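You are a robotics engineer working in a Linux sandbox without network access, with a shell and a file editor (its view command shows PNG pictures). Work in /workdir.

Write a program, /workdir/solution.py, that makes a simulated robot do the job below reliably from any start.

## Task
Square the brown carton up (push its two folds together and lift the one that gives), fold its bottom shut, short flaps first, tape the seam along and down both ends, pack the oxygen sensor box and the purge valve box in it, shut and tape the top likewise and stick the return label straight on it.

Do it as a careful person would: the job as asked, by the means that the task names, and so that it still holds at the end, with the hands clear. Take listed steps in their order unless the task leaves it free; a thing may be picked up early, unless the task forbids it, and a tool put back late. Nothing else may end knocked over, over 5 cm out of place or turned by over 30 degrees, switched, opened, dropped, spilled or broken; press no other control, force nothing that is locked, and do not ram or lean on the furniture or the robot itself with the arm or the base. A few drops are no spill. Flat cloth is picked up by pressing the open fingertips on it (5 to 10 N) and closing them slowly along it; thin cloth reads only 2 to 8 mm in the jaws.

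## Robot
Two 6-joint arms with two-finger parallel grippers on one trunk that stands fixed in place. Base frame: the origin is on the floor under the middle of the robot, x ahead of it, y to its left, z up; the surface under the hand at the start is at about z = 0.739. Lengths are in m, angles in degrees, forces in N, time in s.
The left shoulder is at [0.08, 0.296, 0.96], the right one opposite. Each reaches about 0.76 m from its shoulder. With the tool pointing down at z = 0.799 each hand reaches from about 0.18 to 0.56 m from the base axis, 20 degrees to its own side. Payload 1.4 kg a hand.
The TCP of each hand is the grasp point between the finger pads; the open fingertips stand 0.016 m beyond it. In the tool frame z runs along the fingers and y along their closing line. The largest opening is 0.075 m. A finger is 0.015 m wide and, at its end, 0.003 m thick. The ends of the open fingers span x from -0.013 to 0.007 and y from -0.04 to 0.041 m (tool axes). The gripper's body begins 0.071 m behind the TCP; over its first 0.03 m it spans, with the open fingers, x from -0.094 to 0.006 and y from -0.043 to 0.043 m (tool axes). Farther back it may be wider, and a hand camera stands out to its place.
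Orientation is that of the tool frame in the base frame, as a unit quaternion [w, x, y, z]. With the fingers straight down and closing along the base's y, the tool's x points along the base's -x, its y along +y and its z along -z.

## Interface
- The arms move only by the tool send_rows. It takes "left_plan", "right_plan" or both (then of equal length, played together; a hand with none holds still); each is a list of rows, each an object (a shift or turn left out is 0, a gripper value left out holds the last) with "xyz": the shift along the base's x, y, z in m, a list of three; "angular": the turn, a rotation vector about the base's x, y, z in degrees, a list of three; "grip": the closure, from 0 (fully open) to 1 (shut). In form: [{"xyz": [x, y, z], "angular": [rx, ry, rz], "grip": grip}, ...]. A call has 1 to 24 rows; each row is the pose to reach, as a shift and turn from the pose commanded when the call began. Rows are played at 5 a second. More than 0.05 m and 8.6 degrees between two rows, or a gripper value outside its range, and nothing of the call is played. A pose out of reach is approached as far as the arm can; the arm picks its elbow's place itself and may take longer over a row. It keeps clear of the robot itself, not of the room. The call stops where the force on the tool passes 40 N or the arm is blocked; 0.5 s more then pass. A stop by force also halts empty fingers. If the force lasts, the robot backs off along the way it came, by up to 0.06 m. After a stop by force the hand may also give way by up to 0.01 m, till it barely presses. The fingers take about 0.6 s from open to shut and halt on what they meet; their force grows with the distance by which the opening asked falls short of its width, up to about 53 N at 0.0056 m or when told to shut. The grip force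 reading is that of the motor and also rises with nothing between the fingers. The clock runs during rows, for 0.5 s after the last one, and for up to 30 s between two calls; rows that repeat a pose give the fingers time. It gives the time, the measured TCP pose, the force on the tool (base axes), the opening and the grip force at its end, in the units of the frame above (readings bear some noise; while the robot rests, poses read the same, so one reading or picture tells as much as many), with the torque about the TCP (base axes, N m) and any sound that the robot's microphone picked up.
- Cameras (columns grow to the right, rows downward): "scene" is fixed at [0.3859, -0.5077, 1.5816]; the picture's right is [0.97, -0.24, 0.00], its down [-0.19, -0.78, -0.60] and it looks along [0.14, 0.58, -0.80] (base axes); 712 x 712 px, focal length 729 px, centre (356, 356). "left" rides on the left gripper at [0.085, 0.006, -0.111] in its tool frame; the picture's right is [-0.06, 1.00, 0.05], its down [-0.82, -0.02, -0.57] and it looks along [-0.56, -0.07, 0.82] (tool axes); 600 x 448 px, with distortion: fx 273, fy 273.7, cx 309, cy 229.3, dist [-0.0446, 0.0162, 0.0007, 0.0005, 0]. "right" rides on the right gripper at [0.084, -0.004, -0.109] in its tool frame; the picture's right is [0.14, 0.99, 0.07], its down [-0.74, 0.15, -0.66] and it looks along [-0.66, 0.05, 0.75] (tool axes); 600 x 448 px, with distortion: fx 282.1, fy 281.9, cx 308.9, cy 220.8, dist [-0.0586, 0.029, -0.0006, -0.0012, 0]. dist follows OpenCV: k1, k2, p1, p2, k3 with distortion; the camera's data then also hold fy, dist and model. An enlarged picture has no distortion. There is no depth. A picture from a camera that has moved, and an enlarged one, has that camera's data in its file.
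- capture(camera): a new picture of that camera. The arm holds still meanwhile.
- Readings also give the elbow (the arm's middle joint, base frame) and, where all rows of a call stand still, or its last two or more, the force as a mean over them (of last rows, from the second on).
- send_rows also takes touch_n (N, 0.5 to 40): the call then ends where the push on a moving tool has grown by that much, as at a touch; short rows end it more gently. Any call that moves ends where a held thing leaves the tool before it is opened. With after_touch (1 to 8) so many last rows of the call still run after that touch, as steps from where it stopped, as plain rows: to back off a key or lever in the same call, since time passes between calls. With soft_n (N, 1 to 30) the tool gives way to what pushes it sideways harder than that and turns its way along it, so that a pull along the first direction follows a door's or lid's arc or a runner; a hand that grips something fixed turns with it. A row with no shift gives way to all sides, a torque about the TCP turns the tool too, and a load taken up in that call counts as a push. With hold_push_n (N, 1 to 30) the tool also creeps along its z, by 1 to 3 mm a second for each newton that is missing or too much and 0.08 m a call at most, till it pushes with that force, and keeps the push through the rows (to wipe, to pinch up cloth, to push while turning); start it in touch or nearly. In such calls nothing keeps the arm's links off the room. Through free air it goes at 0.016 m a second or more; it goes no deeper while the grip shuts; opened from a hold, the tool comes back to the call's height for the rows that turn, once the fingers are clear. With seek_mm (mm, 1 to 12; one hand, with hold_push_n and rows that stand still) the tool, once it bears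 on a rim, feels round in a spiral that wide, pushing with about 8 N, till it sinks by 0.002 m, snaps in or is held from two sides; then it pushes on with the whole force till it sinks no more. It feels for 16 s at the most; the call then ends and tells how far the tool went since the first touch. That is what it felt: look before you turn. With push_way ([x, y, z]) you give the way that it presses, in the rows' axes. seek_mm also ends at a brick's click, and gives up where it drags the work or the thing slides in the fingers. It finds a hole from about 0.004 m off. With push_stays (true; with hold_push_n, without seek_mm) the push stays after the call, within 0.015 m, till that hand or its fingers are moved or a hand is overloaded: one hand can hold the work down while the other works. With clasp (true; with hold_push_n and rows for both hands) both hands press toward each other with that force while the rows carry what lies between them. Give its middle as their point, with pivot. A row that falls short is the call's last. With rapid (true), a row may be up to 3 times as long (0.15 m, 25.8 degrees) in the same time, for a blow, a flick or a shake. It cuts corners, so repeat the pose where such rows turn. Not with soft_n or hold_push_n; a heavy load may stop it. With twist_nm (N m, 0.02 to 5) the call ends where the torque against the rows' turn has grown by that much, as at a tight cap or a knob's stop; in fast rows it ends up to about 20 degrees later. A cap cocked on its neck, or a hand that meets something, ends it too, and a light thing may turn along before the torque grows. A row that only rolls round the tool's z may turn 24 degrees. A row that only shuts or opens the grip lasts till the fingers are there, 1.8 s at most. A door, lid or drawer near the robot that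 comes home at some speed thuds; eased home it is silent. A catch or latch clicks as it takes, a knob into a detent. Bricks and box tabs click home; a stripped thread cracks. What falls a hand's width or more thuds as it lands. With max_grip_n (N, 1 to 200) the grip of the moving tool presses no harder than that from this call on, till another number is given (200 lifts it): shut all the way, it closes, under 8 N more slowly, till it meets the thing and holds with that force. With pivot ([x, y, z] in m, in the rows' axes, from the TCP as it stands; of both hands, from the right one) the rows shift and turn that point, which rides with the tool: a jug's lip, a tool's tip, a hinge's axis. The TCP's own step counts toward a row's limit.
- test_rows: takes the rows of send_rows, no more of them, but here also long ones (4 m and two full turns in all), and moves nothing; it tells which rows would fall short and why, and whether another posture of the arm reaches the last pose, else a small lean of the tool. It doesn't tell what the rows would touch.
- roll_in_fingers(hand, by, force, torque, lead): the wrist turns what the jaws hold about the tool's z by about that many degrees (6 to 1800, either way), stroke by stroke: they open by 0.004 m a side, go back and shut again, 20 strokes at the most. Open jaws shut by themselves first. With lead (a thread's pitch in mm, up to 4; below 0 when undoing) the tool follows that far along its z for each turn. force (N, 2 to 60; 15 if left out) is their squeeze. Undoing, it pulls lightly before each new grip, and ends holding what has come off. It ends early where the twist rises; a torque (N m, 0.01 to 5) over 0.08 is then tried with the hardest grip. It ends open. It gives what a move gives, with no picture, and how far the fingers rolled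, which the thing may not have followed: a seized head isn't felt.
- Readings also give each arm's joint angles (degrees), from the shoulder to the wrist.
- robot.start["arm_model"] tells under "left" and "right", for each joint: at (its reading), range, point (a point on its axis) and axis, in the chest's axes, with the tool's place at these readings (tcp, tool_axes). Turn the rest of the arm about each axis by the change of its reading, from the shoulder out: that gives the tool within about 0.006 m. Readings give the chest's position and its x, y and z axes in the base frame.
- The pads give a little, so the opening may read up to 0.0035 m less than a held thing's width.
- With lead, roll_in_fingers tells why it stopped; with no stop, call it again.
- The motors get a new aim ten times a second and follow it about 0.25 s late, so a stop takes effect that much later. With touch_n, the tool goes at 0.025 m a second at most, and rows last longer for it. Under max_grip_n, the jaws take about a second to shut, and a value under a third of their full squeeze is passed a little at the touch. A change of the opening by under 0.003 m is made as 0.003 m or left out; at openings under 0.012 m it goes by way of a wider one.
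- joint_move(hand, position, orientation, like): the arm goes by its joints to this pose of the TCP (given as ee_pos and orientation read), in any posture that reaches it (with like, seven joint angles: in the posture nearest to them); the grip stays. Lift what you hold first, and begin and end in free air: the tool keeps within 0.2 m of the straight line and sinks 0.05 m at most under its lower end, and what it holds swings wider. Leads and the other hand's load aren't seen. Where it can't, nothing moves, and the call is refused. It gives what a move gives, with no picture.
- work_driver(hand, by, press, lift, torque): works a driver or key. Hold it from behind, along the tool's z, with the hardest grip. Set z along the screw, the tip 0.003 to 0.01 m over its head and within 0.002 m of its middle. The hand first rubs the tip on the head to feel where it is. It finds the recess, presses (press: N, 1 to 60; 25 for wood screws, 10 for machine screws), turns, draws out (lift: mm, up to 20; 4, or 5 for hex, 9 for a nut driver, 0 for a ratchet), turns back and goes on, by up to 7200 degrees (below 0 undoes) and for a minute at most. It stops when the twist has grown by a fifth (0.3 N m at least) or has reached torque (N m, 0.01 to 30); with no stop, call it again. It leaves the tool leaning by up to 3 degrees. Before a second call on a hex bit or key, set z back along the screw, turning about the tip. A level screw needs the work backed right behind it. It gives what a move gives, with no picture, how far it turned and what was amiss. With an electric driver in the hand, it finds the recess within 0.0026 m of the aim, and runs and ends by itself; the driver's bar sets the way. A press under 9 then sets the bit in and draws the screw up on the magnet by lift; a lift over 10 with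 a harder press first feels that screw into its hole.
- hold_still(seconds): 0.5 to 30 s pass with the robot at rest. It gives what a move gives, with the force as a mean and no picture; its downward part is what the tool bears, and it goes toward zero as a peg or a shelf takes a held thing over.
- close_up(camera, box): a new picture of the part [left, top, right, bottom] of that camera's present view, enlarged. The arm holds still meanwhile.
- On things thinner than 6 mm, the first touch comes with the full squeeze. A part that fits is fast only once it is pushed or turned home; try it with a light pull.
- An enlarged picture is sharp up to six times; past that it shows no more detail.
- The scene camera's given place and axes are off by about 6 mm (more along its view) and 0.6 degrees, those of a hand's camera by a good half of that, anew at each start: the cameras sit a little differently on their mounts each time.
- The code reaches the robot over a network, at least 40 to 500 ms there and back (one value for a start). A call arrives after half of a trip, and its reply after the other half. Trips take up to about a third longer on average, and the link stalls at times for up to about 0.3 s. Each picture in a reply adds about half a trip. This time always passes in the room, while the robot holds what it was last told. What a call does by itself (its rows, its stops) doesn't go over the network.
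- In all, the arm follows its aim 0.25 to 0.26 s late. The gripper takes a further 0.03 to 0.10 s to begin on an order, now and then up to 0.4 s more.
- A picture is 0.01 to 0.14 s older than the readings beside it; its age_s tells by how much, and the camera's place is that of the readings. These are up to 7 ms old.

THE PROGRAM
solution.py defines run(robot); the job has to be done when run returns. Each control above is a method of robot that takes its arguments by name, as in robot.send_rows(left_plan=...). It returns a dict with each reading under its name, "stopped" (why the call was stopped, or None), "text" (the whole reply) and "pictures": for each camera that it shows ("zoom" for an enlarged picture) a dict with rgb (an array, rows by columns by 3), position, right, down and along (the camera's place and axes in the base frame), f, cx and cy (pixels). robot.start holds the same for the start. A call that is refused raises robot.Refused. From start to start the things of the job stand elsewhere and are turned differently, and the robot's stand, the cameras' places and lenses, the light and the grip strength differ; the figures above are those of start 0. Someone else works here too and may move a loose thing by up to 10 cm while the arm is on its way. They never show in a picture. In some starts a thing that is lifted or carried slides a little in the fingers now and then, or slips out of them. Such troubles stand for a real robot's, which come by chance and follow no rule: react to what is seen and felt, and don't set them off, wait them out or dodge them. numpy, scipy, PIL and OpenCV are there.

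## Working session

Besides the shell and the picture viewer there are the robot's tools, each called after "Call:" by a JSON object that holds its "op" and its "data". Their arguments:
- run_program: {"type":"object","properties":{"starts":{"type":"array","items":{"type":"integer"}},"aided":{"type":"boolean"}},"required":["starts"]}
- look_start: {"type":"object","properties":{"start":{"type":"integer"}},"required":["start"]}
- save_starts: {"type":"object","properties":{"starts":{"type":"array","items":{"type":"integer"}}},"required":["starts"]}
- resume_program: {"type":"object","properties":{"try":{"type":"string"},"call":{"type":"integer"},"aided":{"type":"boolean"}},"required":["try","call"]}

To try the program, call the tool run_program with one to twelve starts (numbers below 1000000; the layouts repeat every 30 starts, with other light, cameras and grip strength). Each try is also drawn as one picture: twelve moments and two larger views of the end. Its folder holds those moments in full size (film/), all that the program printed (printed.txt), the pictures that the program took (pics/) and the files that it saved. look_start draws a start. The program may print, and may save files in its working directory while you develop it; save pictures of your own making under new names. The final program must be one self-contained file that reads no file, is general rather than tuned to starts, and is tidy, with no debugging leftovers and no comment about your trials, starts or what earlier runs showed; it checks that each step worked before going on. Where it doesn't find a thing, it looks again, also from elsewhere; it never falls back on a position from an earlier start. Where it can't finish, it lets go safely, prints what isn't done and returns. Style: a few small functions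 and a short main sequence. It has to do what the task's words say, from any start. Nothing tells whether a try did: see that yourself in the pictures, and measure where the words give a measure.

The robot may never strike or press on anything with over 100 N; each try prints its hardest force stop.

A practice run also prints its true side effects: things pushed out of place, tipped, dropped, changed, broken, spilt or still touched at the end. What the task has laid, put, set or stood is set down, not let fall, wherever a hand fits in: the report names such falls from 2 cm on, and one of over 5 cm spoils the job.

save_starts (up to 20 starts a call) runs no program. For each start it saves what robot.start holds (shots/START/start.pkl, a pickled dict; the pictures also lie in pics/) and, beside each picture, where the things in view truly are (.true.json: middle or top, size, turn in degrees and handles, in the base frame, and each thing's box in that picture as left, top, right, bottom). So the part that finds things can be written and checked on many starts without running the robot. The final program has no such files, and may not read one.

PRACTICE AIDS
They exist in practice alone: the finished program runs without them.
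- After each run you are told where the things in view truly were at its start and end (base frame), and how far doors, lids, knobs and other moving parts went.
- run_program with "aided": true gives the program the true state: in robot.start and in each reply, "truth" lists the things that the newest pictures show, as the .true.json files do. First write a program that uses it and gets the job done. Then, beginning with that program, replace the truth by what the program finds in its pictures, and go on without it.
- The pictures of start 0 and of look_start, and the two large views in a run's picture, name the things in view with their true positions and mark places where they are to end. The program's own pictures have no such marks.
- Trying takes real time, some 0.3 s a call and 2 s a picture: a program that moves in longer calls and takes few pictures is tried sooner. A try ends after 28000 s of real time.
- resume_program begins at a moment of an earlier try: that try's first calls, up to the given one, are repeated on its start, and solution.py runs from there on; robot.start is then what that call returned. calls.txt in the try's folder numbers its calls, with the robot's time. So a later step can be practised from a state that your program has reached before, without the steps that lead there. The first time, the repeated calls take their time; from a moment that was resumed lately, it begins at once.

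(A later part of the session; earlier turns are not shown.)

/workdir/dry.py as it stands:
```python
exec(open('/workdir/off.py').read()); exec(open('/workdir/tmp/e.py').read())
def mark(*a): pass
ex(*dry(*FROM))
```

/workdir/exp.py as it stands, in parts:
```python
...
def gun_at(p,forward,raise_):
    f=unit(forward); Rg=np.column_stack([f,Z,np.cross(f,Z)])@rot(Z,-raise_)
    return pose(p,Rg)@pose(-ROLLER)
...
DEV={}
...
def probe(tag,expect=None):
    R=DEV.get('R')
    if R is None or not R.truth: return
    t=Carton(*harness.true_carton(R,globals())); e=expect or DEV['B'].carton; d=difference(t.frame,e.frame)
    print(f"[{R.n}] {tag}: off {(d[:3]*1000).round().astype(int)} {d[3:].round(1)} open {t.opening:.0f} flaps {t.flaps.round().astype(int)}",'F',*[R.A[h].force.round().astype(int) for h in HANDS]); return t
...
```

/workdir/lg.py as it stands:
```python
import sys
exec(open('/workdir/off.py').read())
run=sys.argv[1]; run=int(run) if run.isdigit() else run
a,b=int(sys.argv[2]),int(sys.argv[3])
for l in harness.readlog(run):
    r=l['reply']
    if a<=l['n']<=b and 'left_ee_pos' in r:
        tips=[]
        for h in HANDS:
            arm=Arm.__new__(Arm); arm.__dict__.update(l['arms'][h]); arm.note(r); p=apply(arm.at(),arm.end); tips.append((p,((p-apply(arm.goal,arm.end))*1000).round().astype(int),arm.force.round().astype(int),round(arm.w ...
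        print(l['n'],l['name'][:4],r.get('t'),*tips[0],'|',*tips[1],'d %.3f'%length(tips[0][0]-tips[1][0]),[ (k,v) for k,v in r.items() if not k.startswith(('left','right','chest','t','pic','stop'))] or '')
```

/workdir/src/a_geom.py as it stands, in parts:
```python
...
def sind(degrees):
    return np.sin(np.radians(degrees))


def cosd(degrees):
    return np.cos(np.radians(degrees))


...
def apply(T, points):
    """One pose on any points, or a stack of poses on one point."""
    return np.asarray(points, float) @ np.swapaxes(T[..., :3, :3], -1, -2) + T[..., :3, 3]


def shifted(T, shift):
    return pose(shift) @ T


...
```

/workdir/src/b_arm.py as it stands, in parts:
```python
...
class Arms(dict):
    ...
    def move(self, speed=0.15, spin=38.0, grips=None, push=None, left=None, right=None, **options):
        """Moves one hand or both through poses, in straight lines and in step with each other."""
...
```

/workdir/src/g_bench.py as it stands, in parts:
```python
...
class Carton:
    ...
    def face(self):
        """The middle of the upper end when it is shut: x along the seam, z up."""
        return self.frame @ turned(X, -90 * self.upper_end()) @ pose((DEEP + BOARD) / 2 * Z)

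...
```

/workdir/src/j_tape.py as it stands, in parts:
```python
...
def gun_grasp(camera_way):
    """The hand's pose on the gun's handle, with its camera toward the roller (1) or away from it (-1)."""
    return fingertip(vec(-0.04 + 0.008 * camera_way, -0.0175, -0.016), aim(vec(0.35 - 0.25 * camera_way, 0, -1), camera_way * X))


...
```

```bash
cd /workdir && ls runs/050_start0/pics | tail; cat sheet.py; python3 sheet.py 3 640 $(ls runs/050_start0/pics/*.png | tail -3)
```

```text
161_scene.json
161_scene.png
172_right.json
172_right.png
182_scene.json
182_scene.png
183_left.json
183_left.png
184_right.json
184_right.png
import sys
from PIL import Image, ImageDraw
def sheet(files,out,cols=3,w=None,label=True):
    ims=[Image.open(f).convert('RGB') for f in files]
    if w: ims=[i.resize((w,int(i.height*w/i.width)),Image.LANCZOS) for i in ims]
    W=max(i.width for i in ims);H=max(i.height for i in ims)
    rows=(len(ims)+cols-1)//cols
    S=Image.new('RGB',(W*min(cols,len(ims)),H*rows))
    for k,i in enumerate(ims):
        if label:
            d=ImageDraw.Draw(i); d.rectangle([0,0,110,12],fill=(0,0,0)); d.text((2,0),files[k].split('/')[-1][:-4],fill=(255,255,0))
        S.paste(i,(W*(k%cols),H*(k//cols)))
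    S.save(out)
if __name__=='__main__':
    sheet(sys.argv[3:],'tmp/s.png',int(sys.argv[1]),int(sys.argv[2]) or None)
```

View /workdir/runs/050_start0/film.png

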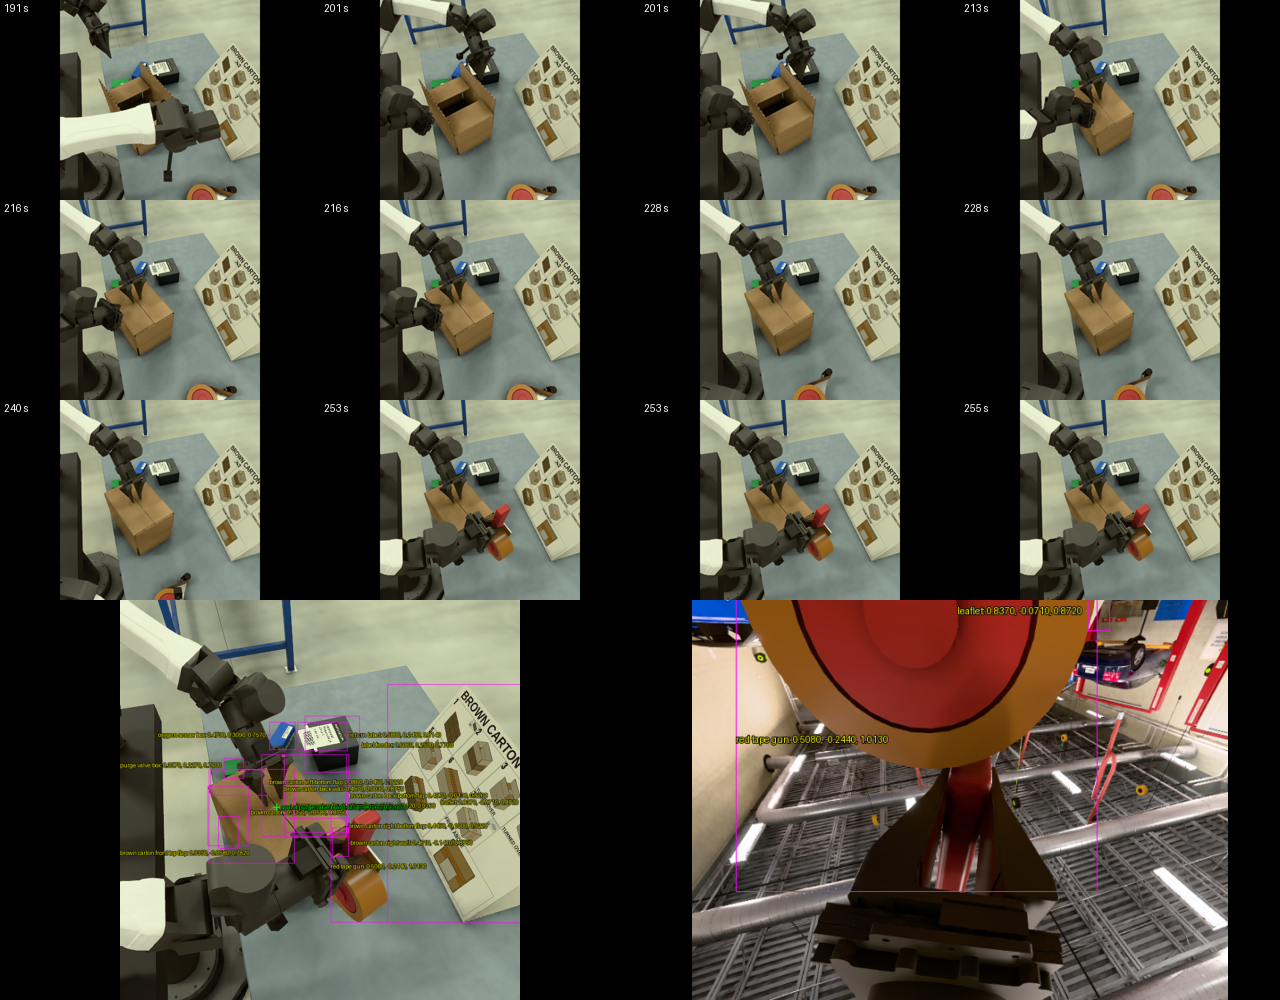

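View /workdir/tmp/s.png

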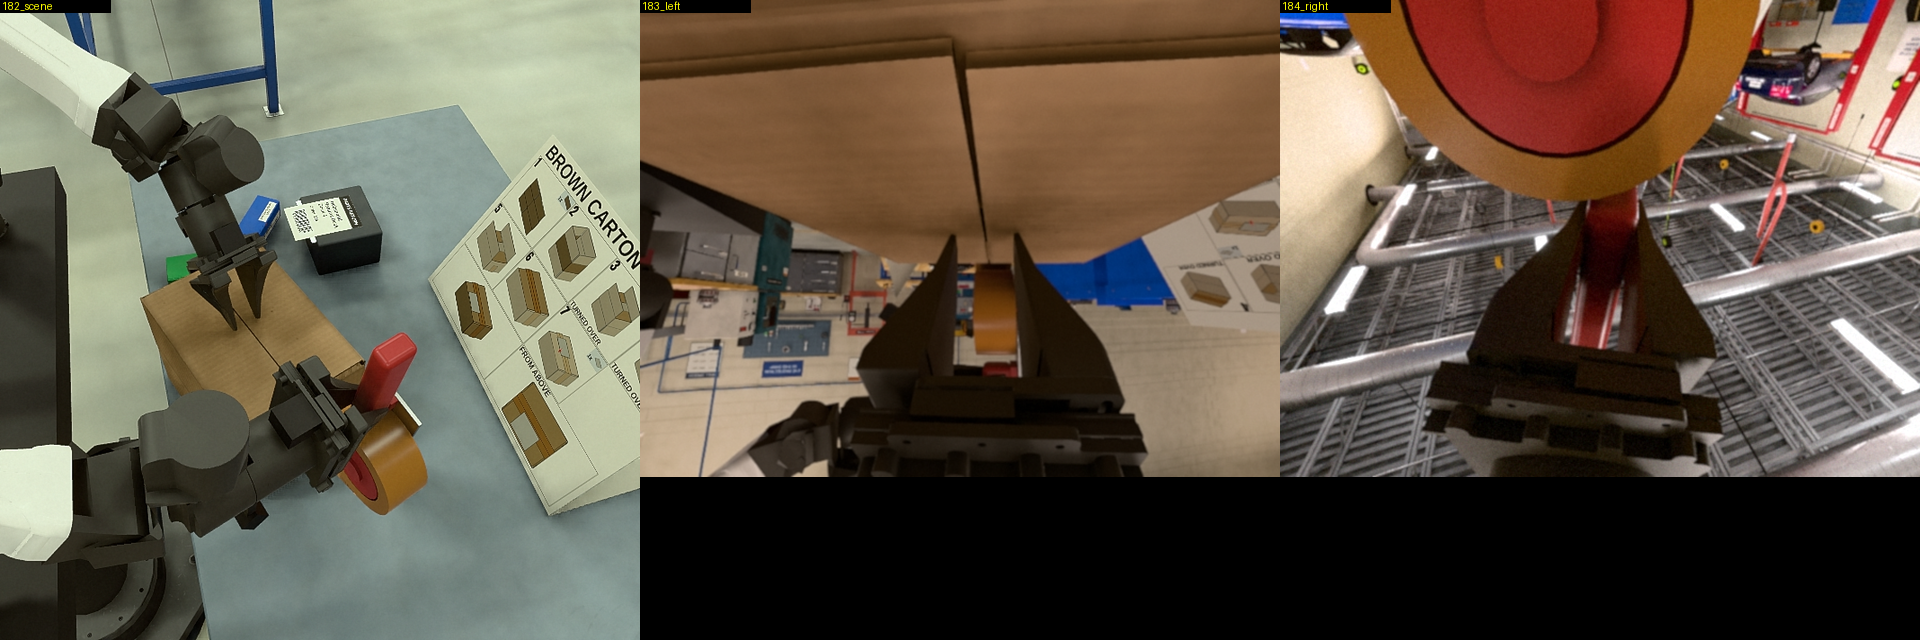

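```bash
cd /workdir && cat > tmp/e.py <<'E'
def ex(R,A,B):
    g=gun_grasp(1); F=B.carton.face(); U=F[:3,0]
    def Q(u,z,a): return gun_at(apply(F,(u,0,z)),U,a)@g
    def rep(tag,cams=('scene',)):
        if 'R' not in DEV: return
        for c in cams: R.capture(camera=c)
        print(R.n,tag,apply(inv(F),apply(A['right'].at(),A['right'].end)),A['right'].force,[k for k in R.fresh if 'carton' not in k],A.reply.get('sound'),A.reply['text'][-100:] if 'hear' in A.reply['text'] or 'sound' in A.reply['text'] else '')
        t=R.fresh.get('red tape gun')
        if t: print('   gun',apply(g@inv(A['right'].at())@R.mem['W'],[t['centre'],t['handles'][0]]).ravel())
    e=0.1235; r=0.012
    A.move(0.04,right=Q(e+r,-0.055,100)); rep('touch')
    A.move(0.04,push=dict(right=-4*U),right=Q(e+r,-0.055,100)); rep('press')
    A.move(0.04,push=dict(right=-4*U),right=Q(e+r,-0.005,100)); rep('up')
    for a in (30,60,90):
        A.move(0.03,push=dict(right=-4*(cosd(a)*U+sind(a)*Z)),right=Q(e+r*cosd(a),r*sind(a),100-a/4.5))
    rep('corner',('scene','left'))
    A.move(0.04,push=dict(right=-5*Z),right=Q(0.07,r,80)); rep('top',('left','scene'))
    probe('end')
FROM=('050_start0',151)
E
python3 dry.py
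```

```text
(no output)
```

Call:
{"op": "resume_program", "data": {"try": "050_start0", "call": 151, "aided": true}}

```text
start 0: the program ran to its end; ended at 268 s after 16 calls; force stops 0; side effects: ship carton back bottom is still touched; ship carton front bottom is still touched; ship gun is still touched; picture: runs/051_start0/film.png
truly, at the start (base frame, m): brown carton middle [0.465, -0.003, 0.741], turned -92.0 degrees; oxygen sensor box middle [0.473, 0.309, 0.757], turned 55.0 degrees; brown carton inside top [0.42, -0.001, 0.827], turned -92.0 degrees; purge valve box middle [0.351, 0.18, 0.76], turned -25.0 degrees; return label middle [0.58, 0.249, 0.814], turned -88.0 degrees; brown carton front bottom flap middle [0.371, 0.001, 0.741], turned to 0.0 degrees (shut 90.0, open 0.0); brown carton left bottom flap middle [0.376, 0.036, 0.748], turned to 0.0 degrees (shut 90.0, open 0.0); brown carton back bottom flap middle [0.364, -0.168, 0.751], turned to 0.0 degrees (shut 90.0, open 0.0); brown carton right bottom flap middle [0.366, -0.204, 0.744], turned to -0.0 degrees (shut 90.0, open 0.0); brown carton left wall middle [0.466, 0.033, 0.748], turned to 2.0 degrees (shut 90.0, open 0.0); brown carton back wall middle [0.458, -0.172, 0.751], turned to 178.0 degrees (shut 90.0, open 0.0); brown carton right wall middle [0.456, -0.208, 0.744], turned to 2.0 degrees (shut 90.0, open 0.0); brown carton left top flap middle [0.556, 0.029, 0.748], turned to 0.0 degrees (shut 90.0, open 0.0); brown carton front top flap middle [0.558, -0.006, 0.741], turned to 0.0 degrees (shut 90.0, open 0.0); brown carton back top flap middle [0.551, -0.176, 0.751], turned to 0.0 degrees (shut 90.0, open 0.0); label feeder middle [0.606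, 0.25, 0.776], turned -88.0 degrees
truly, at the end (base frame, m): brown carton middle [0.334, -0.057, 0.875], turned -69.0 degrees; oxygen sensor box middle [0.473, 0.309, 0.757], turned 55.0 degrees; brown carton inside top [0.415, -0.026, 0.92], turned -69.0 degrees; purge valve box middle [0.357, 0.227, 0.76], turned -2.0 degrees; return label middle [0.58, 0.249, 0.814], turned -88.0 degrees; brown carton front bottom flap middle [0.374, -0.042, 0.926], turned to 90.2 degrees (shut 90.0, open 0.0); brown carton back bottom flap middle [0.457, -0.013, 0.926], turned to 90.3 degrees (shut 90.0, open 0.0); red tape gun middle [0.456, -0.161, 1.045], turned -102.0 degrees; brown carton left bottom flap middle [0.386, 0.046, 0.922], turned to 90.0 degrees (shut 90.0, open 0.0); brown carton right bottom flap middle [0.445, -0.1, 0.922], turned to 90.0 degrees (shut 90.0, open 0.0); brown carton back wall middle [0.497, 0.003, 0.875], turned to 91.1 degrees (shut 90.0, open 0.0); brown carton left wall middle [0.371, 0.086, 0.875], turned to 88.9 degrees (shut 90.0, open 0.0); brown carton right wall middle [0.46, -0.141, 0.875], turned to 88.9 degrees (shut 90.0, open 0.0); brown carton front top flap middle [0.334, -0.057, 0.782], turned to -0.2 degrees (shut 90.0, open 0.0); brown carton right top flap middle [0.46, -0.141, 0.786], turned to 0.0 degrees (shut 90.0, open 0.0); label feeder middle [0.606, 0.25, 0.776], turned -88.0 degrees
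truly, parts that move: brown carton front bottom flap turns from 90 (shut) to 0 (open) degrees: 0 at the start, 0 to 90.2 on the way, 90.2 at the end; brown carton left bottom flap turns from 90 (shut) to 0 (open) degrees: 0 at the start, 0 to 90 on the way, 90 at the end; brown carton back bottom flap turns from 90 (shut) to 0 (open) degrees: 0 at the start, 0 to 90.3 on the way, 90.3 at the end; brown carton right bottom flap turns from 90 (shut) to 0 (open) degrees: -0 at the start, -0 to 90 on the way, 90 at the end; brown carton left wall turns from 90 (shut) to 0 (open) degrees: 2 at the start, 2 to 88.9 on the way, 88.9 at the end; brown carton back wall turns from 90 (shut) to 0 (open) degrees: 178 at the start, 91.1 to 178 on the way, 91.1 at the end; brown carton right wall turns from 90 (shut) to 0 (open) degrees: 2 at the start, 2 to 88.9 on the way, 88.9 at the end; brown carton left top flap turns from 90 (shut) to 0 (open) degrees: 0 at the start, 0 to 0 on the way, 0 at the end
154 touch [ 0.136  0.001 -0.051] [ 2.2 -0.7 -3.3] ['oxygen sensor box', 'purge valve box', 'return label', 'red tape gun', 'label feeder'] None 
   gun [ 0.003 -0.001 -0.005 -0.091 -0.018 -0.007]
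156 press [ 0.136  0.001 -0.051] [ 2.8 -4.6 -4. ] ['oxygen sensor box', 'purge valve box', 'return label', 'red tape gun', 'label feeder'] None 
   gun [ 0.002 -0.001 -0.005 -0.091 -0.017 -0.007]
158 up [ 0.136 -0.004 -0.009] [ 2.8 -4.  -6.4] ['oxygen sensor box', 'purge valve box', 'return label', 'red tape gun', 'label feeder'] None .9601]
chest axes: [[1.0, 0.0, 0.0001], [0.0, 1.0, 0.0001], [-0.0001, -0.0001, 1.0]]
heard: rip, rip
   gun [ 0.003  0.    -0.006 -0.09  -0.017 -0.008]
163 corner [ 0.132 -0.028 -0.023] [ 1.7  0.  -3.3] ['oxygen sensor box', 'purge valve box', 'return label', 'red tape gun', 'label feeder'] None 
   gun [ 0.004  0.001 -0.005 -0.09  -0.017 -0.008]
166 top [ 0.128 -0.039 -0.029] [ 0.5 -5.3 -4.3] ['oxygen sensor box', 'purge valve box', 'return label', 'red tape gun', 'label feeder'] None 
   gun [ 0.004  0.003 -0.006 -0.089 -0.016 -0.009]
[167] end: off [0 0 0] [-0.1  0.  -0.3] open 89 flaps [90 90 90 90  0  0  2  3] F [ 1  1 10] [ 0 -5 -4]
```

```bash
cd /workdir && python3 lg.py 51 151 166; python3 sheet.py 3 600 $(ls runs/051_start0/pics/*.png | tail -7 | head -6)
```

```text
151 hold 254.6 [ 0.411 -0.018  0.926] [-2  2 -3] [ 0  1 10] 0.03 | [ 0.476 -0.168  0.879] [ 2 -1  5] [ 3  0 -4] 0.022 d 0.170 
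153 send 256.4 [ 0.411 -0.018  0.926] [-2  2 -3] [ 0 -1 11] 0.03 | [ 0.466 -0.145  0.873] [1 0 4] [ 2 -1 -3] 0.022 d 0.148 
155 send 257.5 [ 0.411 -0.018  0.926] [-2  2 -3] [ 0  0 11] 0.03 | [ 0.466 -0.145  0.873] [1 0 4] [ 3 -5 -4] 0.022 d 0.148 
157 send 259.8 [ 0.411 -0.018  0.926] [-2  2 -3] [ 0  0 11] 0.03 | [ 0.461 -0.146  0.915] [-3 -2 -4] [ 3 -4 -6] 0.022 d 0.138 [('heard', 'rip, rip')]
159 send 261.7 [ 0.411 -0.018  0.926] [-2  2 -3] [ 0  0 10] 0.03 | [ 0.454 -0.148  0.914] [ -9  -5 -16] [ 2 -4 -6] 0.022 d 0.138 
160 send 263.4 [ 0.411 -0.018  0.926] [-2  2 -3] [ 0 -1 10] 0.03 | [ 0.445 -0.151  0.906] [-17 -11 -28] [ 2 -2 -4] 0.022 d 0.138 
161 send 265.1 [ 0.411 -0.018  0.926] [-2  2 -3] [ 0  0 10] 0.03 | [ 0.437 -0.153  0.901] [-23 -19 -35] [ 2  0 -3] 0.022 d 0.139 
164 send 267.6 [ 0.411 -0.018  0.926] [-2  2 -3] [ 1  1 10] 0.03 | [ 0.426 -0.153  0.895] [-13 -69 -41] [ 0 -5 -4] 0.022 d 0.139 
```

View /workdir/tmp/s.png

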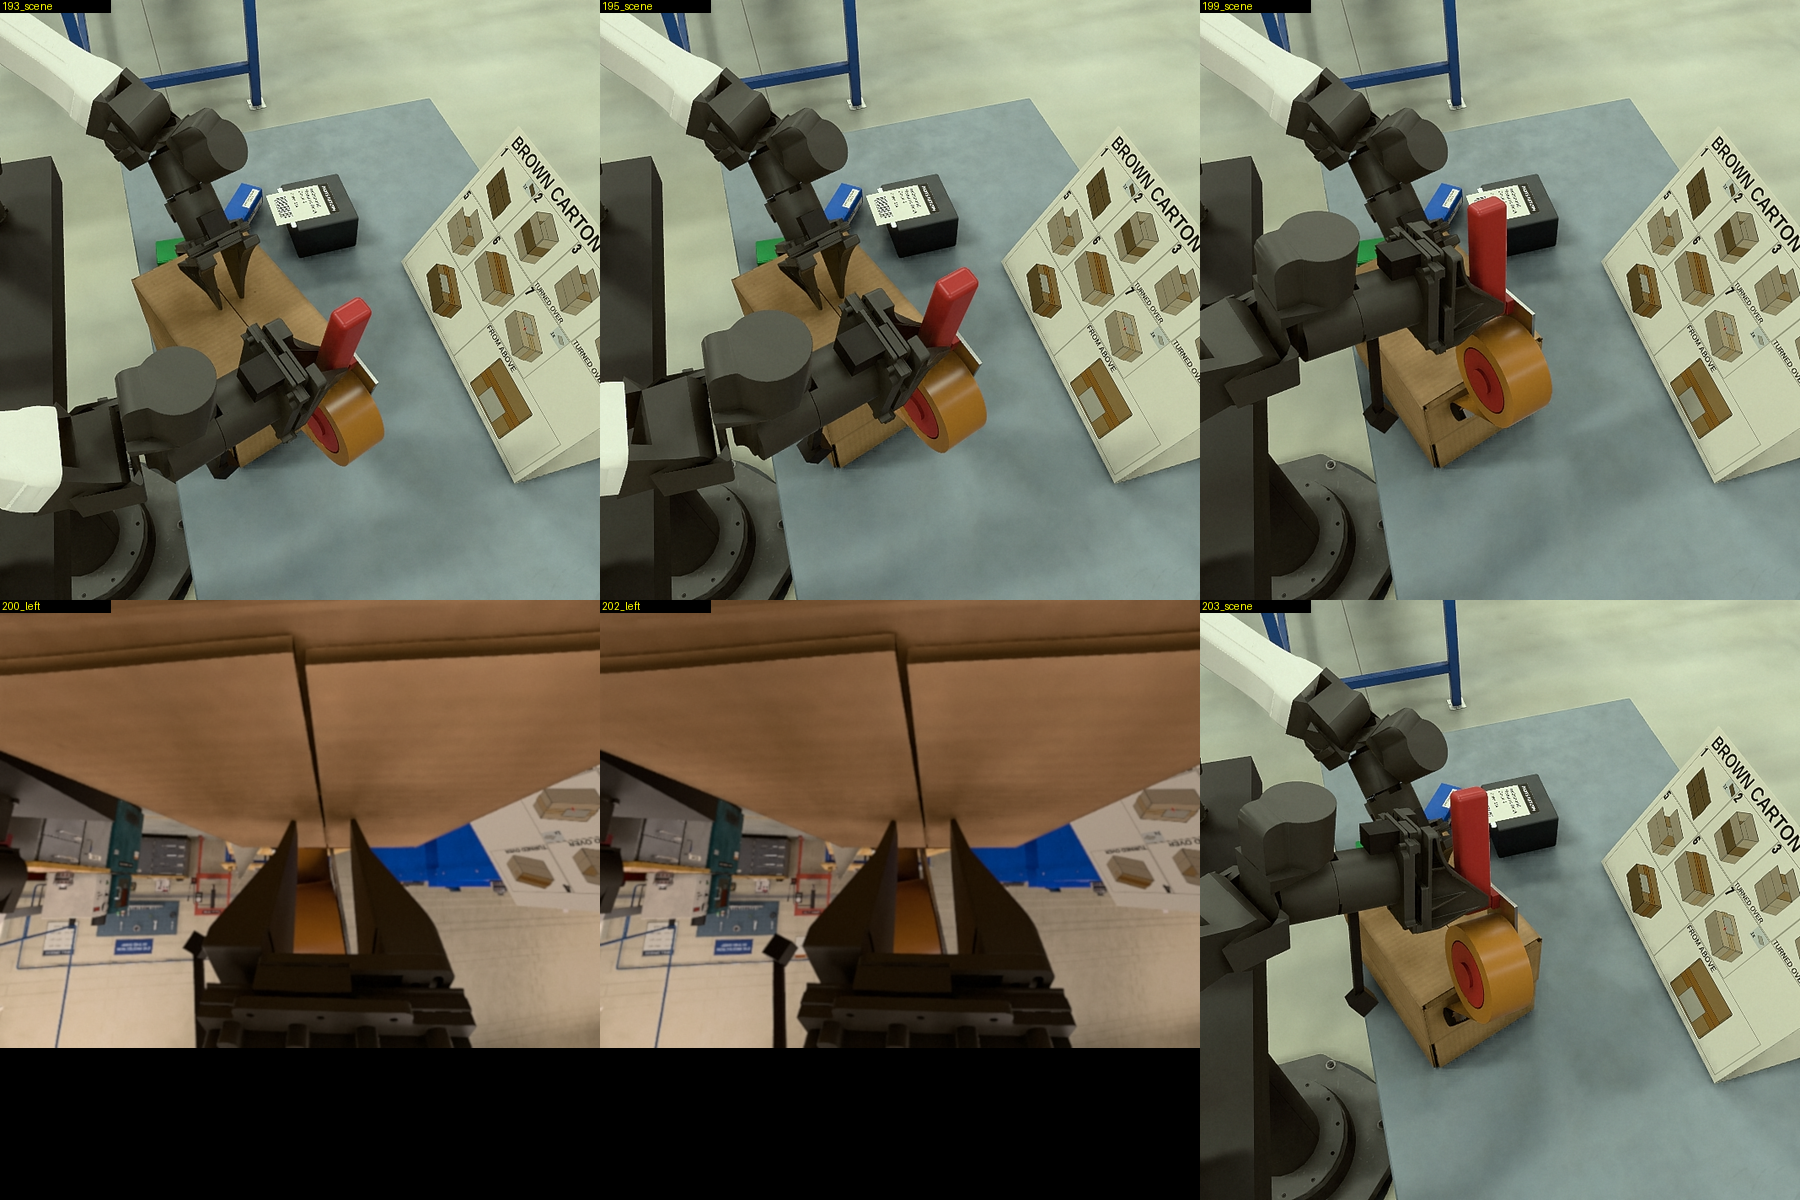

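```bash
cd /workdir && cat >> exp.py <<'E'
def taping(R,A,B):
    g=gun_grasp(1); F=B.carton.face(); U=F[:3,0]
    def Q(u,z,a,v=0): return gun_at(apply(F,(u,v,z)),U,a)@g
    def rep(tag,cams=(),box=None):
        if 'R' not in DEV: return
        for c in cams: R.capture(camera=c)
        if box: R.close_up(camera='scene',box=box)
        print(R.n,tag,(1000*apply(inv(F),apply(A['right'].at(),A['right'].end))).round(),(A['right'].force@F[:3,:3]).round(1),[k for k in R.fresh if 'carton' not in k and k not in ('oxygen sensor box', 'purge valve box', 'return label', 'red tape gun', 'label feeder','leaflet')] or '',A.reply.get('heard',''))
    return F,U,Q,rep
E
cat > tmp/e.py <<'E'
def ex(R,A,B):
    F,U,Q,rep=taping(R,A,B); e=0.1235; r=0.012; box=[200,380,400,580]
    A.move(0.04,right=Q(e+r,-0.06,100)); rep('touch')
    A.move(0.04,push=dict(right=-3*U),right=Q(e+r,-0.06,100)); rep('press')
    A.move(0.04,push=dict(right=-3*U+2*Z),right=Q(e+r,-0.04,100)); rep('up')
    A.move(0.04,push=dict(right=-2*U+2*Z),right=Q(e+r,-0.005,100)); rep('up')
    A.move(0.04,push=dict(right=2*Z),right=Q(e+r,0.025,90)); rep('over')
    A.move(0.04,push=dict(right=-1.5*U+Z),right=Q(e-0.02,0.022,80)); rep('in',box=box)
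    A.move(0.04,push=dict(right=-2*U-2*Z),right=Q(e-0.03,r,80)); rep('down',box=box)
    A.move(0.04,push=dict(right=-2*U-5*Z),right=Q(0.06,r,80)); rep('top',('left',),box=box)
    probe('end')
FROM=('050_start0',151)
E
python3 dry.py
```

```text
(no output)
```

Call:
{"op": "resume_program", "data": {"try": "050_start0", "call": 151, "aided": true}}

```text
start 0: the program ran to its end; ended at 268 s after 14 calls; force stops 0; side effects: ship carton back bottom is still touched; ship carton front bottom is still touched; ship gun is still touched; picture: runs/052_start0/film.png
truly, at the start (base frame, m): brown carton middle [0.465, -0.003, 0.741], turned -92.0 degrees; oxygen sensor box middle [0.473, 0.309, 0.757], turned 55.0 degrees; brown carton inside top [0.42, -0.001, 0.827], turned -92.0 degrees; purge valve box middle [0.351, 0.18, 0.76], turned -25.0 degrees; return label middle [0.58, 0.249, 0.814], turned -88.0 degrees; brown carton front bottom flap middle [0.371, 0.001, 0.741], turned to 0.0 degrees (shut 90.0, open 0.0); brown carton left bottom flap middle [0.376, 0.036, 0.748], turned to 0.0 degrees (shut 90.0, open 0.0); brown carton back bottom flap middle [0.364, -0.168, 0.751], turned to 0.0 degrees (shut 90.0, open 0.0); brown carton right bottom flap middle [0.366, -0.204, 0.744], turned to -0.0 degrees (shut 90.0, open 0.0); brown carton left wall middle [0.466, 0.033, 0.748], turned to 2.0 degrees (shut 90.0, open 0.0); brown carton back wall middle [0.458, -0.172, 0.751], turned to 178.0 degrees (shut 90.0, open 0.0); brown carton right wall middle [0.456, -0.208, 0.744], turned to 2.0 degrees (shut 90.0, open 0.0); brown carton left top flap middle [0.556, 0.029, 0.748], turned to 0.0 degrees (shut 90.0, open 0.0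); brown carton front top flap middle [0.558, -0.006, 0.741], turned to 0.0 degrees (shut 90.0, open 0.0); brown carton back top flap middle [0.551, -0.176, 0.751], turned to 0.0 degrees (shut 90.0, open 0.0); label feeder middle [0.606, 0.25, 0.776], turned -88.0 degrees
truly, at the end (base frame, m): brown carton middle [0.335, -0.058, 0.875], turned -68.0 degrees; brown carton inside top [0.415, -0.026, 0.92], turned -68.0 degrees; purge valve box middle [0.357, 0.227, 0.76], turned -2.0 degrees; return label middle [0.58, 0.249, 0.814], turned -88.0 degrees; brown carton front bottom flap middle [0.375, -0.042, 0.926], turned to 90.2 degrees (shut 90.0, open 0.0); brown carton back bottom flap middle [0.457, -0.013, 0.926], turned to 90.3 degrees (shut 90.0, open 0.0); red tape gun middle [0.451, -0.094, 1.087], turned -72.0 degrees; brown carton left bottom flap middle [0.386, 0.045, 0.922], turned to 90.1 degrees (shut 90.0, open 0.0); brown carton right bottom flap middle [0.445, -0.1, 0.922], turned to 90.1 degrees (shut 90.0, open 0.0); brown carton back wall middle [0.497, 0.003, 0.875], turned to 91.1 degrees (shut 90.0, open 0.0); brown carton left wall middle [0.371, 0.086, 0.875], turned to 88.9 degrees (shut 90.0, open 0.0); brown carton right wall middle [0.461, -0.141, 0.875], turned to 88.9 degrees (shut 90.0, open 0.0); brown carton front top flap middle [0.335, -0.058, 0.782], turned to -0.2 degrees (shut 90.0, open 0.0); brown carton right top flap middle [0.461, -0.141, 0.786], turned to 0.0 degrees (shut 90.0, open 0.0); label feeder middle [0.606, 0.25, 0.776], turned -88.0 degrees; leaflet middle [0.837, -0.071, 0.872], turned -88.0 degrees
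truly, parts that move: brown carton front bottom flap turns from 90 (shut) to 0 (open) degrees: 0 at the start, 0 to 90.2 on the way, 90.2 at the end; brown carton left bottom flap turns from 90 (shut) to 0 (open) degrees: 0 at the start, 0 to 90.1 on the way, 90.1 at the end; brown carton back bottom flap turns from 90 (shut) to 0 (open) degrees: 0 at the start, 0 to 90.3 on the way, 90.3 at the end; brown carton right bottom flap turns from 90 (shut) to 0 (open) degrees: -0 at the start, -0 to 90.1 on the way, 90.1 at the end; brown carton left wall turns from 90 (shut) to 0 (open) degrees: 2 at the start, 2 to 88.9 on the way, 88.9 at the end; brown carton back wall turns from 90 (shut) to 0 (open) degrees: 178 at the start, 91.1 to 178 on the way, 91.1 at the end; brown carton right wall turns from 90 (shut) to 0 (open) degrees: 2 at the start, 2 to 88.9 on the way, 88.9 at the end; brown carton left top flap turns from 90 (shut) to 0 (open) degrees: 0 at the start, 0 to 0 on the way, 0 at the end
153 touch [137.   1. -57.] [ 1.   1.6 -1.9]  
154 press [136.   1. -56.] [ 4.2  0.4 -4.5]  
155 up [136.   9. -26.] [ 3.1 -1.2 -7.7]  
156 up [121.   6.  13.] [ 0.5 -0.7 -7.1]  
157 over [136.  10.  44.] [ 0.  -0.2 -5.8]  
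159 in [87.  8. 36.] [ 0.6 -1.1 -2.6]  
161 down [74. -0. 14.] [ 1.   1.  -0.2]  
164 top [43.  2. 14.] [ 1.  -3.8 -2.1]  rip
[165] end: off [0 0 0] [-0.1 -0.  -0. ] open 89 flaps [90 90 90 90  0  0  2  3] F [ 0 -1  9] [-3 -2 -2]
```

```bash
cd /workdir && python3 sheet.py 3 600 $(ls runs/052_start0/pics/*.png | tail -5)
```

```text
(no output)
```

View /workdir/tmp/s.png

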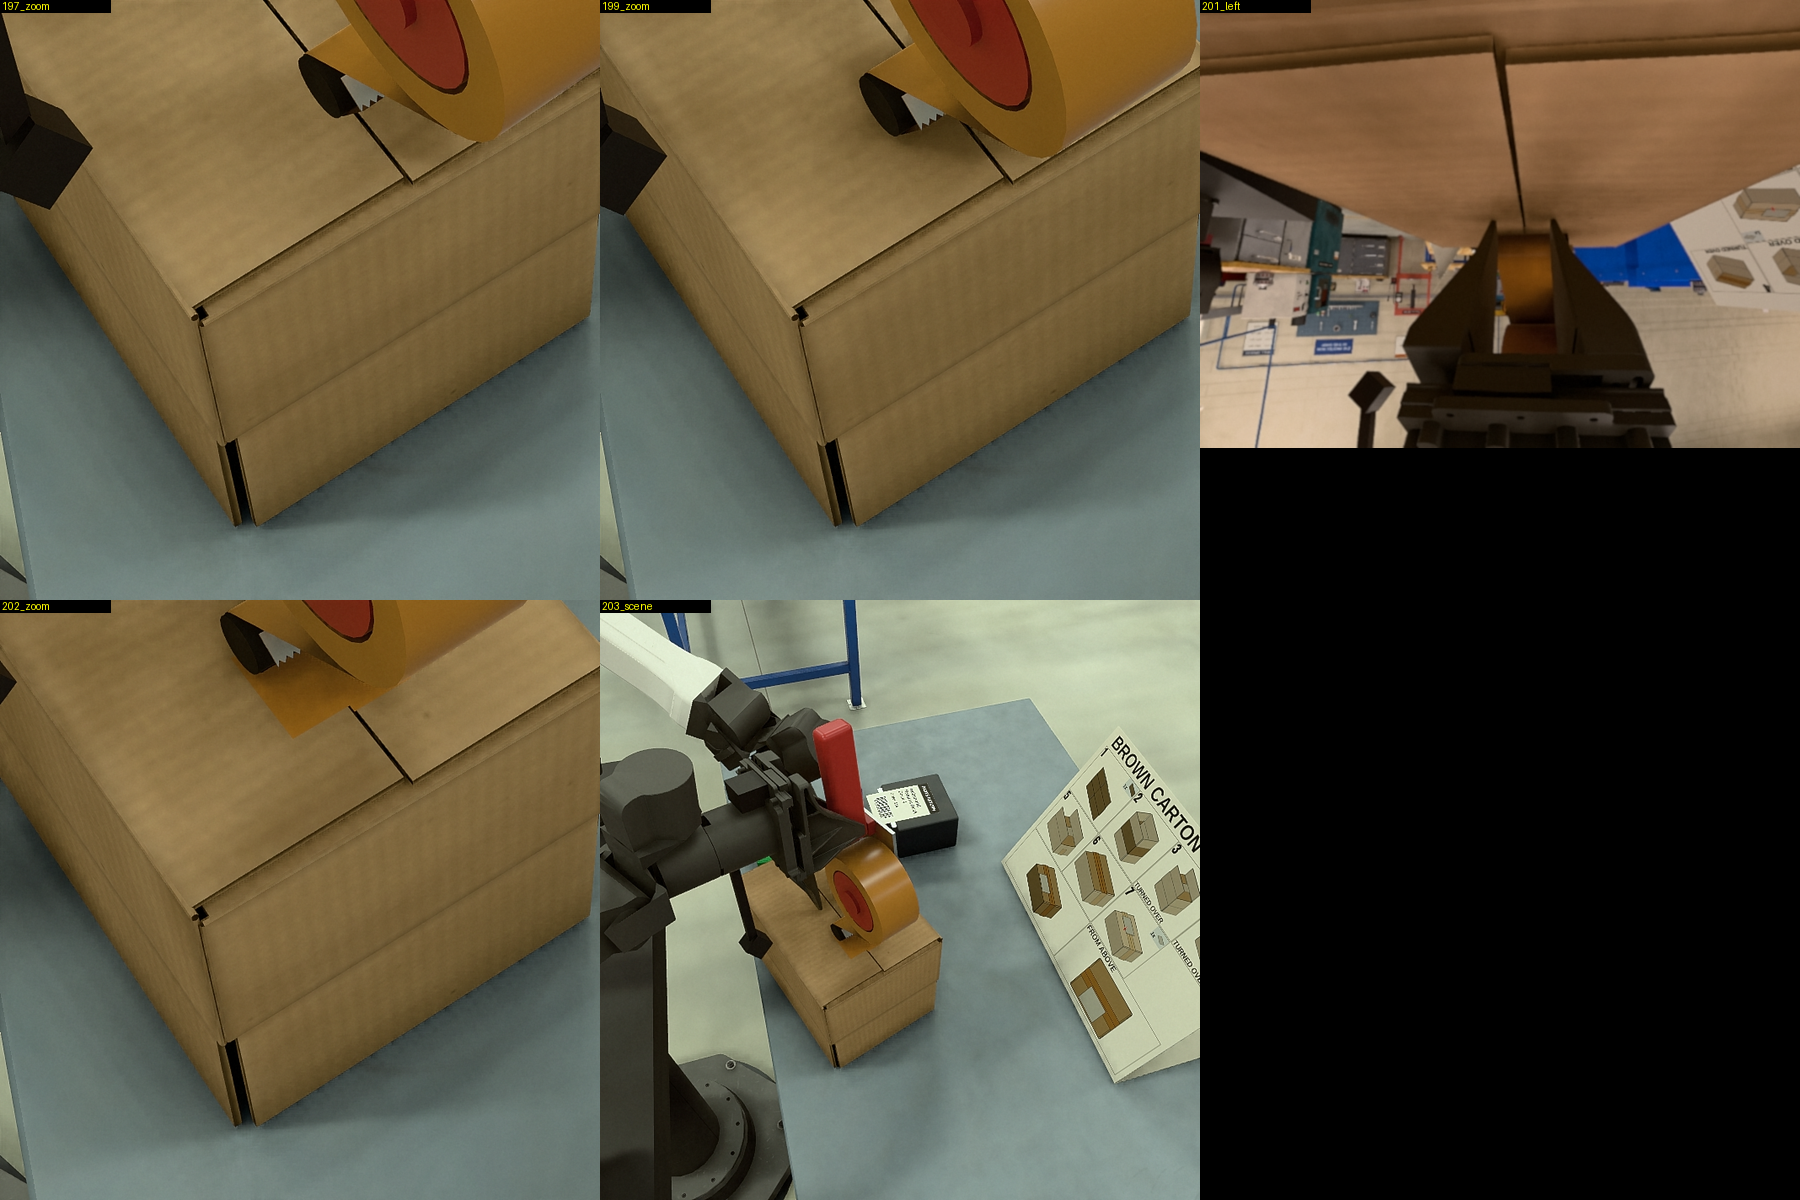

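```bash
cd /workdir && cat > tmp/e.py <<'E'
def ex(R,A,B):
    F,U,Q,rep=taping(R,A,B); e=0.1235; r=0.012; box=[200,380,400,580]
    A.move(0.04,right=Q(e+r,-0.06,100)); rep('touch')
    A.move(0.04,push=dict(right=-5*U),right=Q(e+r,-0.06,100)); rep('press')
    A.move(0.04,push=dict(right=-5*U+.6*Z),right=Q(e+r,-0.04,100)); rep('up')
    A.move(0.04,push=dict(right=-4*U+.6*Z),right=Q(e+r,-0.012,100)); rep('up')
    A.move(0.04,push=dict(right=.6*Z),right=Q(e+r,-0.012,100)); rep('up')
    A.move(0.04,push=dict(right=.6*Z),right=Q(e+r,0.03,90)); rep('over',box=box)
    A.move(0.04,push=dict(right=-.5*U),right=Q(e-0.03,0.03,80)); rep('in',box=box)
    A.move(0.04,push=dict(right=-.5*U-2*Z),right=Q(e-0.03,r,80)); rep('down',box=box)
    A.move(0.04,push=dict(right=-.5*U-5*Z),right=Q(0.05,r,80)); rep('top',box=box)
    if 'R' in DEV: mark(R,'half')
    A.move(0.04,left=A['left'].goal); A.move(left=shifted(A['left'].goal,0.03*Z-0.2*U))
    probe('released')
    A.move(0.04,push=dict(right=-.5*U-5*Z),right=Q(-0.05,r,80)); rep('top',box=[150,330,400,580])
    probe('end')
FROM=('050_start0',151)
E
python3 dry.py
```

```text
(no output)
```

Call:
{"op": "resume_program", "data": {"try": "050_start0", "call": 151, "aided": true}}

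```text
start 0: the program ran to its end; ended at 278 s after 21 calls; force stops 0; side effects: ship gun is still touched; picture: runs/053_start0/film.png
truly, at the start (base frame, m): brown carton middle [0.465, -0.003, 0.741], turned -92.0 degrees; oxygen sensor box middle [0.473, 0.309, 0.757], turned 55.0 degrees; brown carton inside top [0.42, -0.001, 0.827], turned -92.0 degrees; purge valve box middle [0.351, 0.18, 0.76], turned -25.0 degrees; return label middle [0.58, 0.249, 0.814], turned -88.0 degrees; brown carton front bottom flap middle [0.371, 0.001, 0.741], turned to 0.0 degrees (shut 90.0, open 0.0); brown carton left bottom flap middle [0.376, 0.036, 0.748], turned to 0.0 degrees (shut 90.0, open 0.0); brown carton back bottom flap middle [0.364, -0.168, 0.751], turned to 0.0 degrees (shut 90.0, open 0.0); brown carton right bottom flap middle [0.366, -0.204, 0.744], turned to -0.0 degrees (shut 90.0, open 0.0); brown carton left wall middle [0.466, 0.033, 0.748], turned to 2.0 degrees (shut 90.0, open 0.0); brown carton back wall middle [0.458, -0.172, 0.751], turned to 178.0 degrees (shut 90.0, open 0.0); brown carton right wall middle [0.456, -0.208, 0.744], turned to 2.0 degrees (shut 90.0, open 0.0); brown carton left top flap middle [0.556, 0.029, 0.748], turned to 0.0 degrees (shut 90.0, open 0.0); brown carton front top flap middle [0.558, -0.006, 0.741], turned to 0.0 degrees (shut 90.0, open 0.0); brown carton back top flap middle [0.551, -0.176, 0.751], turned to 0.0 degrees (shut 90.0, open 0.0); label feeder middle [0.606, 0.25, 0.776], turned -88.0 degrees
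truly, at the end (base frame, m): brown carton middle [0.335, -0.058, 0.875], turned -68.0 degrees; oxygen sensor box middle [0.473, 0.309, 0.757], turned 55.0 degrees; brown carton inside top [0.415, -0.026, 0.92], turned -68.0 degrees; purge valve box middle [0.357, 0.227, 0.76], turned -2.0 degrees; return label middle [0.58, 0.249, 0.814], turned -88.0 degrees; red tape gun middle [0.414, -0.002, 1.088], turned -73.0 degrees; brown carton left wall middle [0.371, 0.086, 0.875], turned to 88.9 degrees (shut 90.0, open 0.0); brown carton left bottom flap middle [0.386, 0.045, 0.922], turned to 90.0 degrees (shut 90.0, open 0.0); brown carton back bottom flap middle [0.457, -0.013, 0.926], turned to 90.3 degrees (shut 90.0, open 0.0); brown carton front bottom flap middle [0.375, -0.042, 0.926], turned to 90.1 degrees (shut 90.0, open 0.0); brown carton right bottom flap middle [0.445, -0.1, 0.922], turned to 90.0 degrees (shut 90.0, open 0.0); brown carton back wall middle [0.497, 0.003, 0.875], turned to 91.1 degrees (shut 90.0, open 0.0); brown carton right wall middle [0.461, -0.141, 0.875], turned to 88.9 degrees (shut 90.0, open 0.0); brown carton front top flap middle [0.335, -0.058, 0.782], turned to -0.2 degrees (shut 90.0, open 0.0); label feeder middle [0.606, 0.25, 0.776], turned -88.0 degrees; brown carton right top flap middle [0.461, -0.141, 0.786], turned to 0.0 degrees (shut 90.0, open 0.0)
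truly, parts that move: brown carton front bottom flap turns from 90 (shut) to 0 (open) degrees: 0 at the start, 0 to 90.2 on the way, 90.1 at the end; brown carton left bottom flap turns from 90 (shut) to 0 (open) degrees: 0 at the start, 0 to 90.1 on the way, 90 at the end; brown carton back bottom flap turns from 90 (shut) to 0 (open) degrees: 0 at the start, 0 to 90.3 on the way, 90.3 at the end; brown carton right bottom flap turns from 90 (shut) to 0 (open) degrees: -0 at the start, -0 to 90.1 on the way, 90 at the end; brown carton left wall turns from 90 (shut) to 0 (open) degrees: 2 at the start, 2 to 88.9 on the way, 88.9 at the end; brown carton back wall turns from 90 (shut) to 0 (open) degrees: 178 at the start, 91.1 to 178 on the way, 91.1 at the end; brown carton right wall turns from 90 (shut) to 0 (open) degrees: 2 at the start, 2 to 88.9 on the way, 88.9 at the end; brown carton left top flap turns from 90 (shut) to 0 (open) degrees: 0 at the start, 0 to 0 on the way, 0 at the end
153 touch [137.   1. -57.] [ 1.   1.6 -1.9]  
154 press [136.   1. -56.] [ 6.1  0.8 -3.6]  
155 up [136.   0. -41.] [ 5.3 -1.5 -8.3]  rip
156 up [136.  -0. -13.] [ 4.2 -0.4 -6.9]  
157 up [137.   2.  -7.] [-0.9 -0.1 -5. ]  
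159 over [135.   3.  35.] [ 1.  -1.  -5.1]  
161 in [88. -3. 28.] [ 1.2  0.6 -4.4]  
163 down [88.  0. 14.] [ 0.1 -0.5 -0.1]  
165 top [50.  1. 14.] [ 1.6  0.2 -0.1]  snap, rip
MARK half 166
[169] released: off [0 0 0] [-0.1 -0.  -0. ] open 89 flaps [90 90 90 90  0  0  2  3] F [2 0 1] [-1 -2  0]
171 top [-52.   2.  14.] [ 2.  -1.8 -1.3]  rip, rip, rip
[172] end: off [0 0 0] [-0.1 -0.  -0. ] open 89 flaps [90 90 90 90  0  0  2  3] F [ 1 -1  1] [-1 -2 -1]
```

```bash
cd /workdir && python3 sheet.py 4 450 $(ls runs/053_start0/pics/*.png | tail -7)
```

```text
(no output)
```

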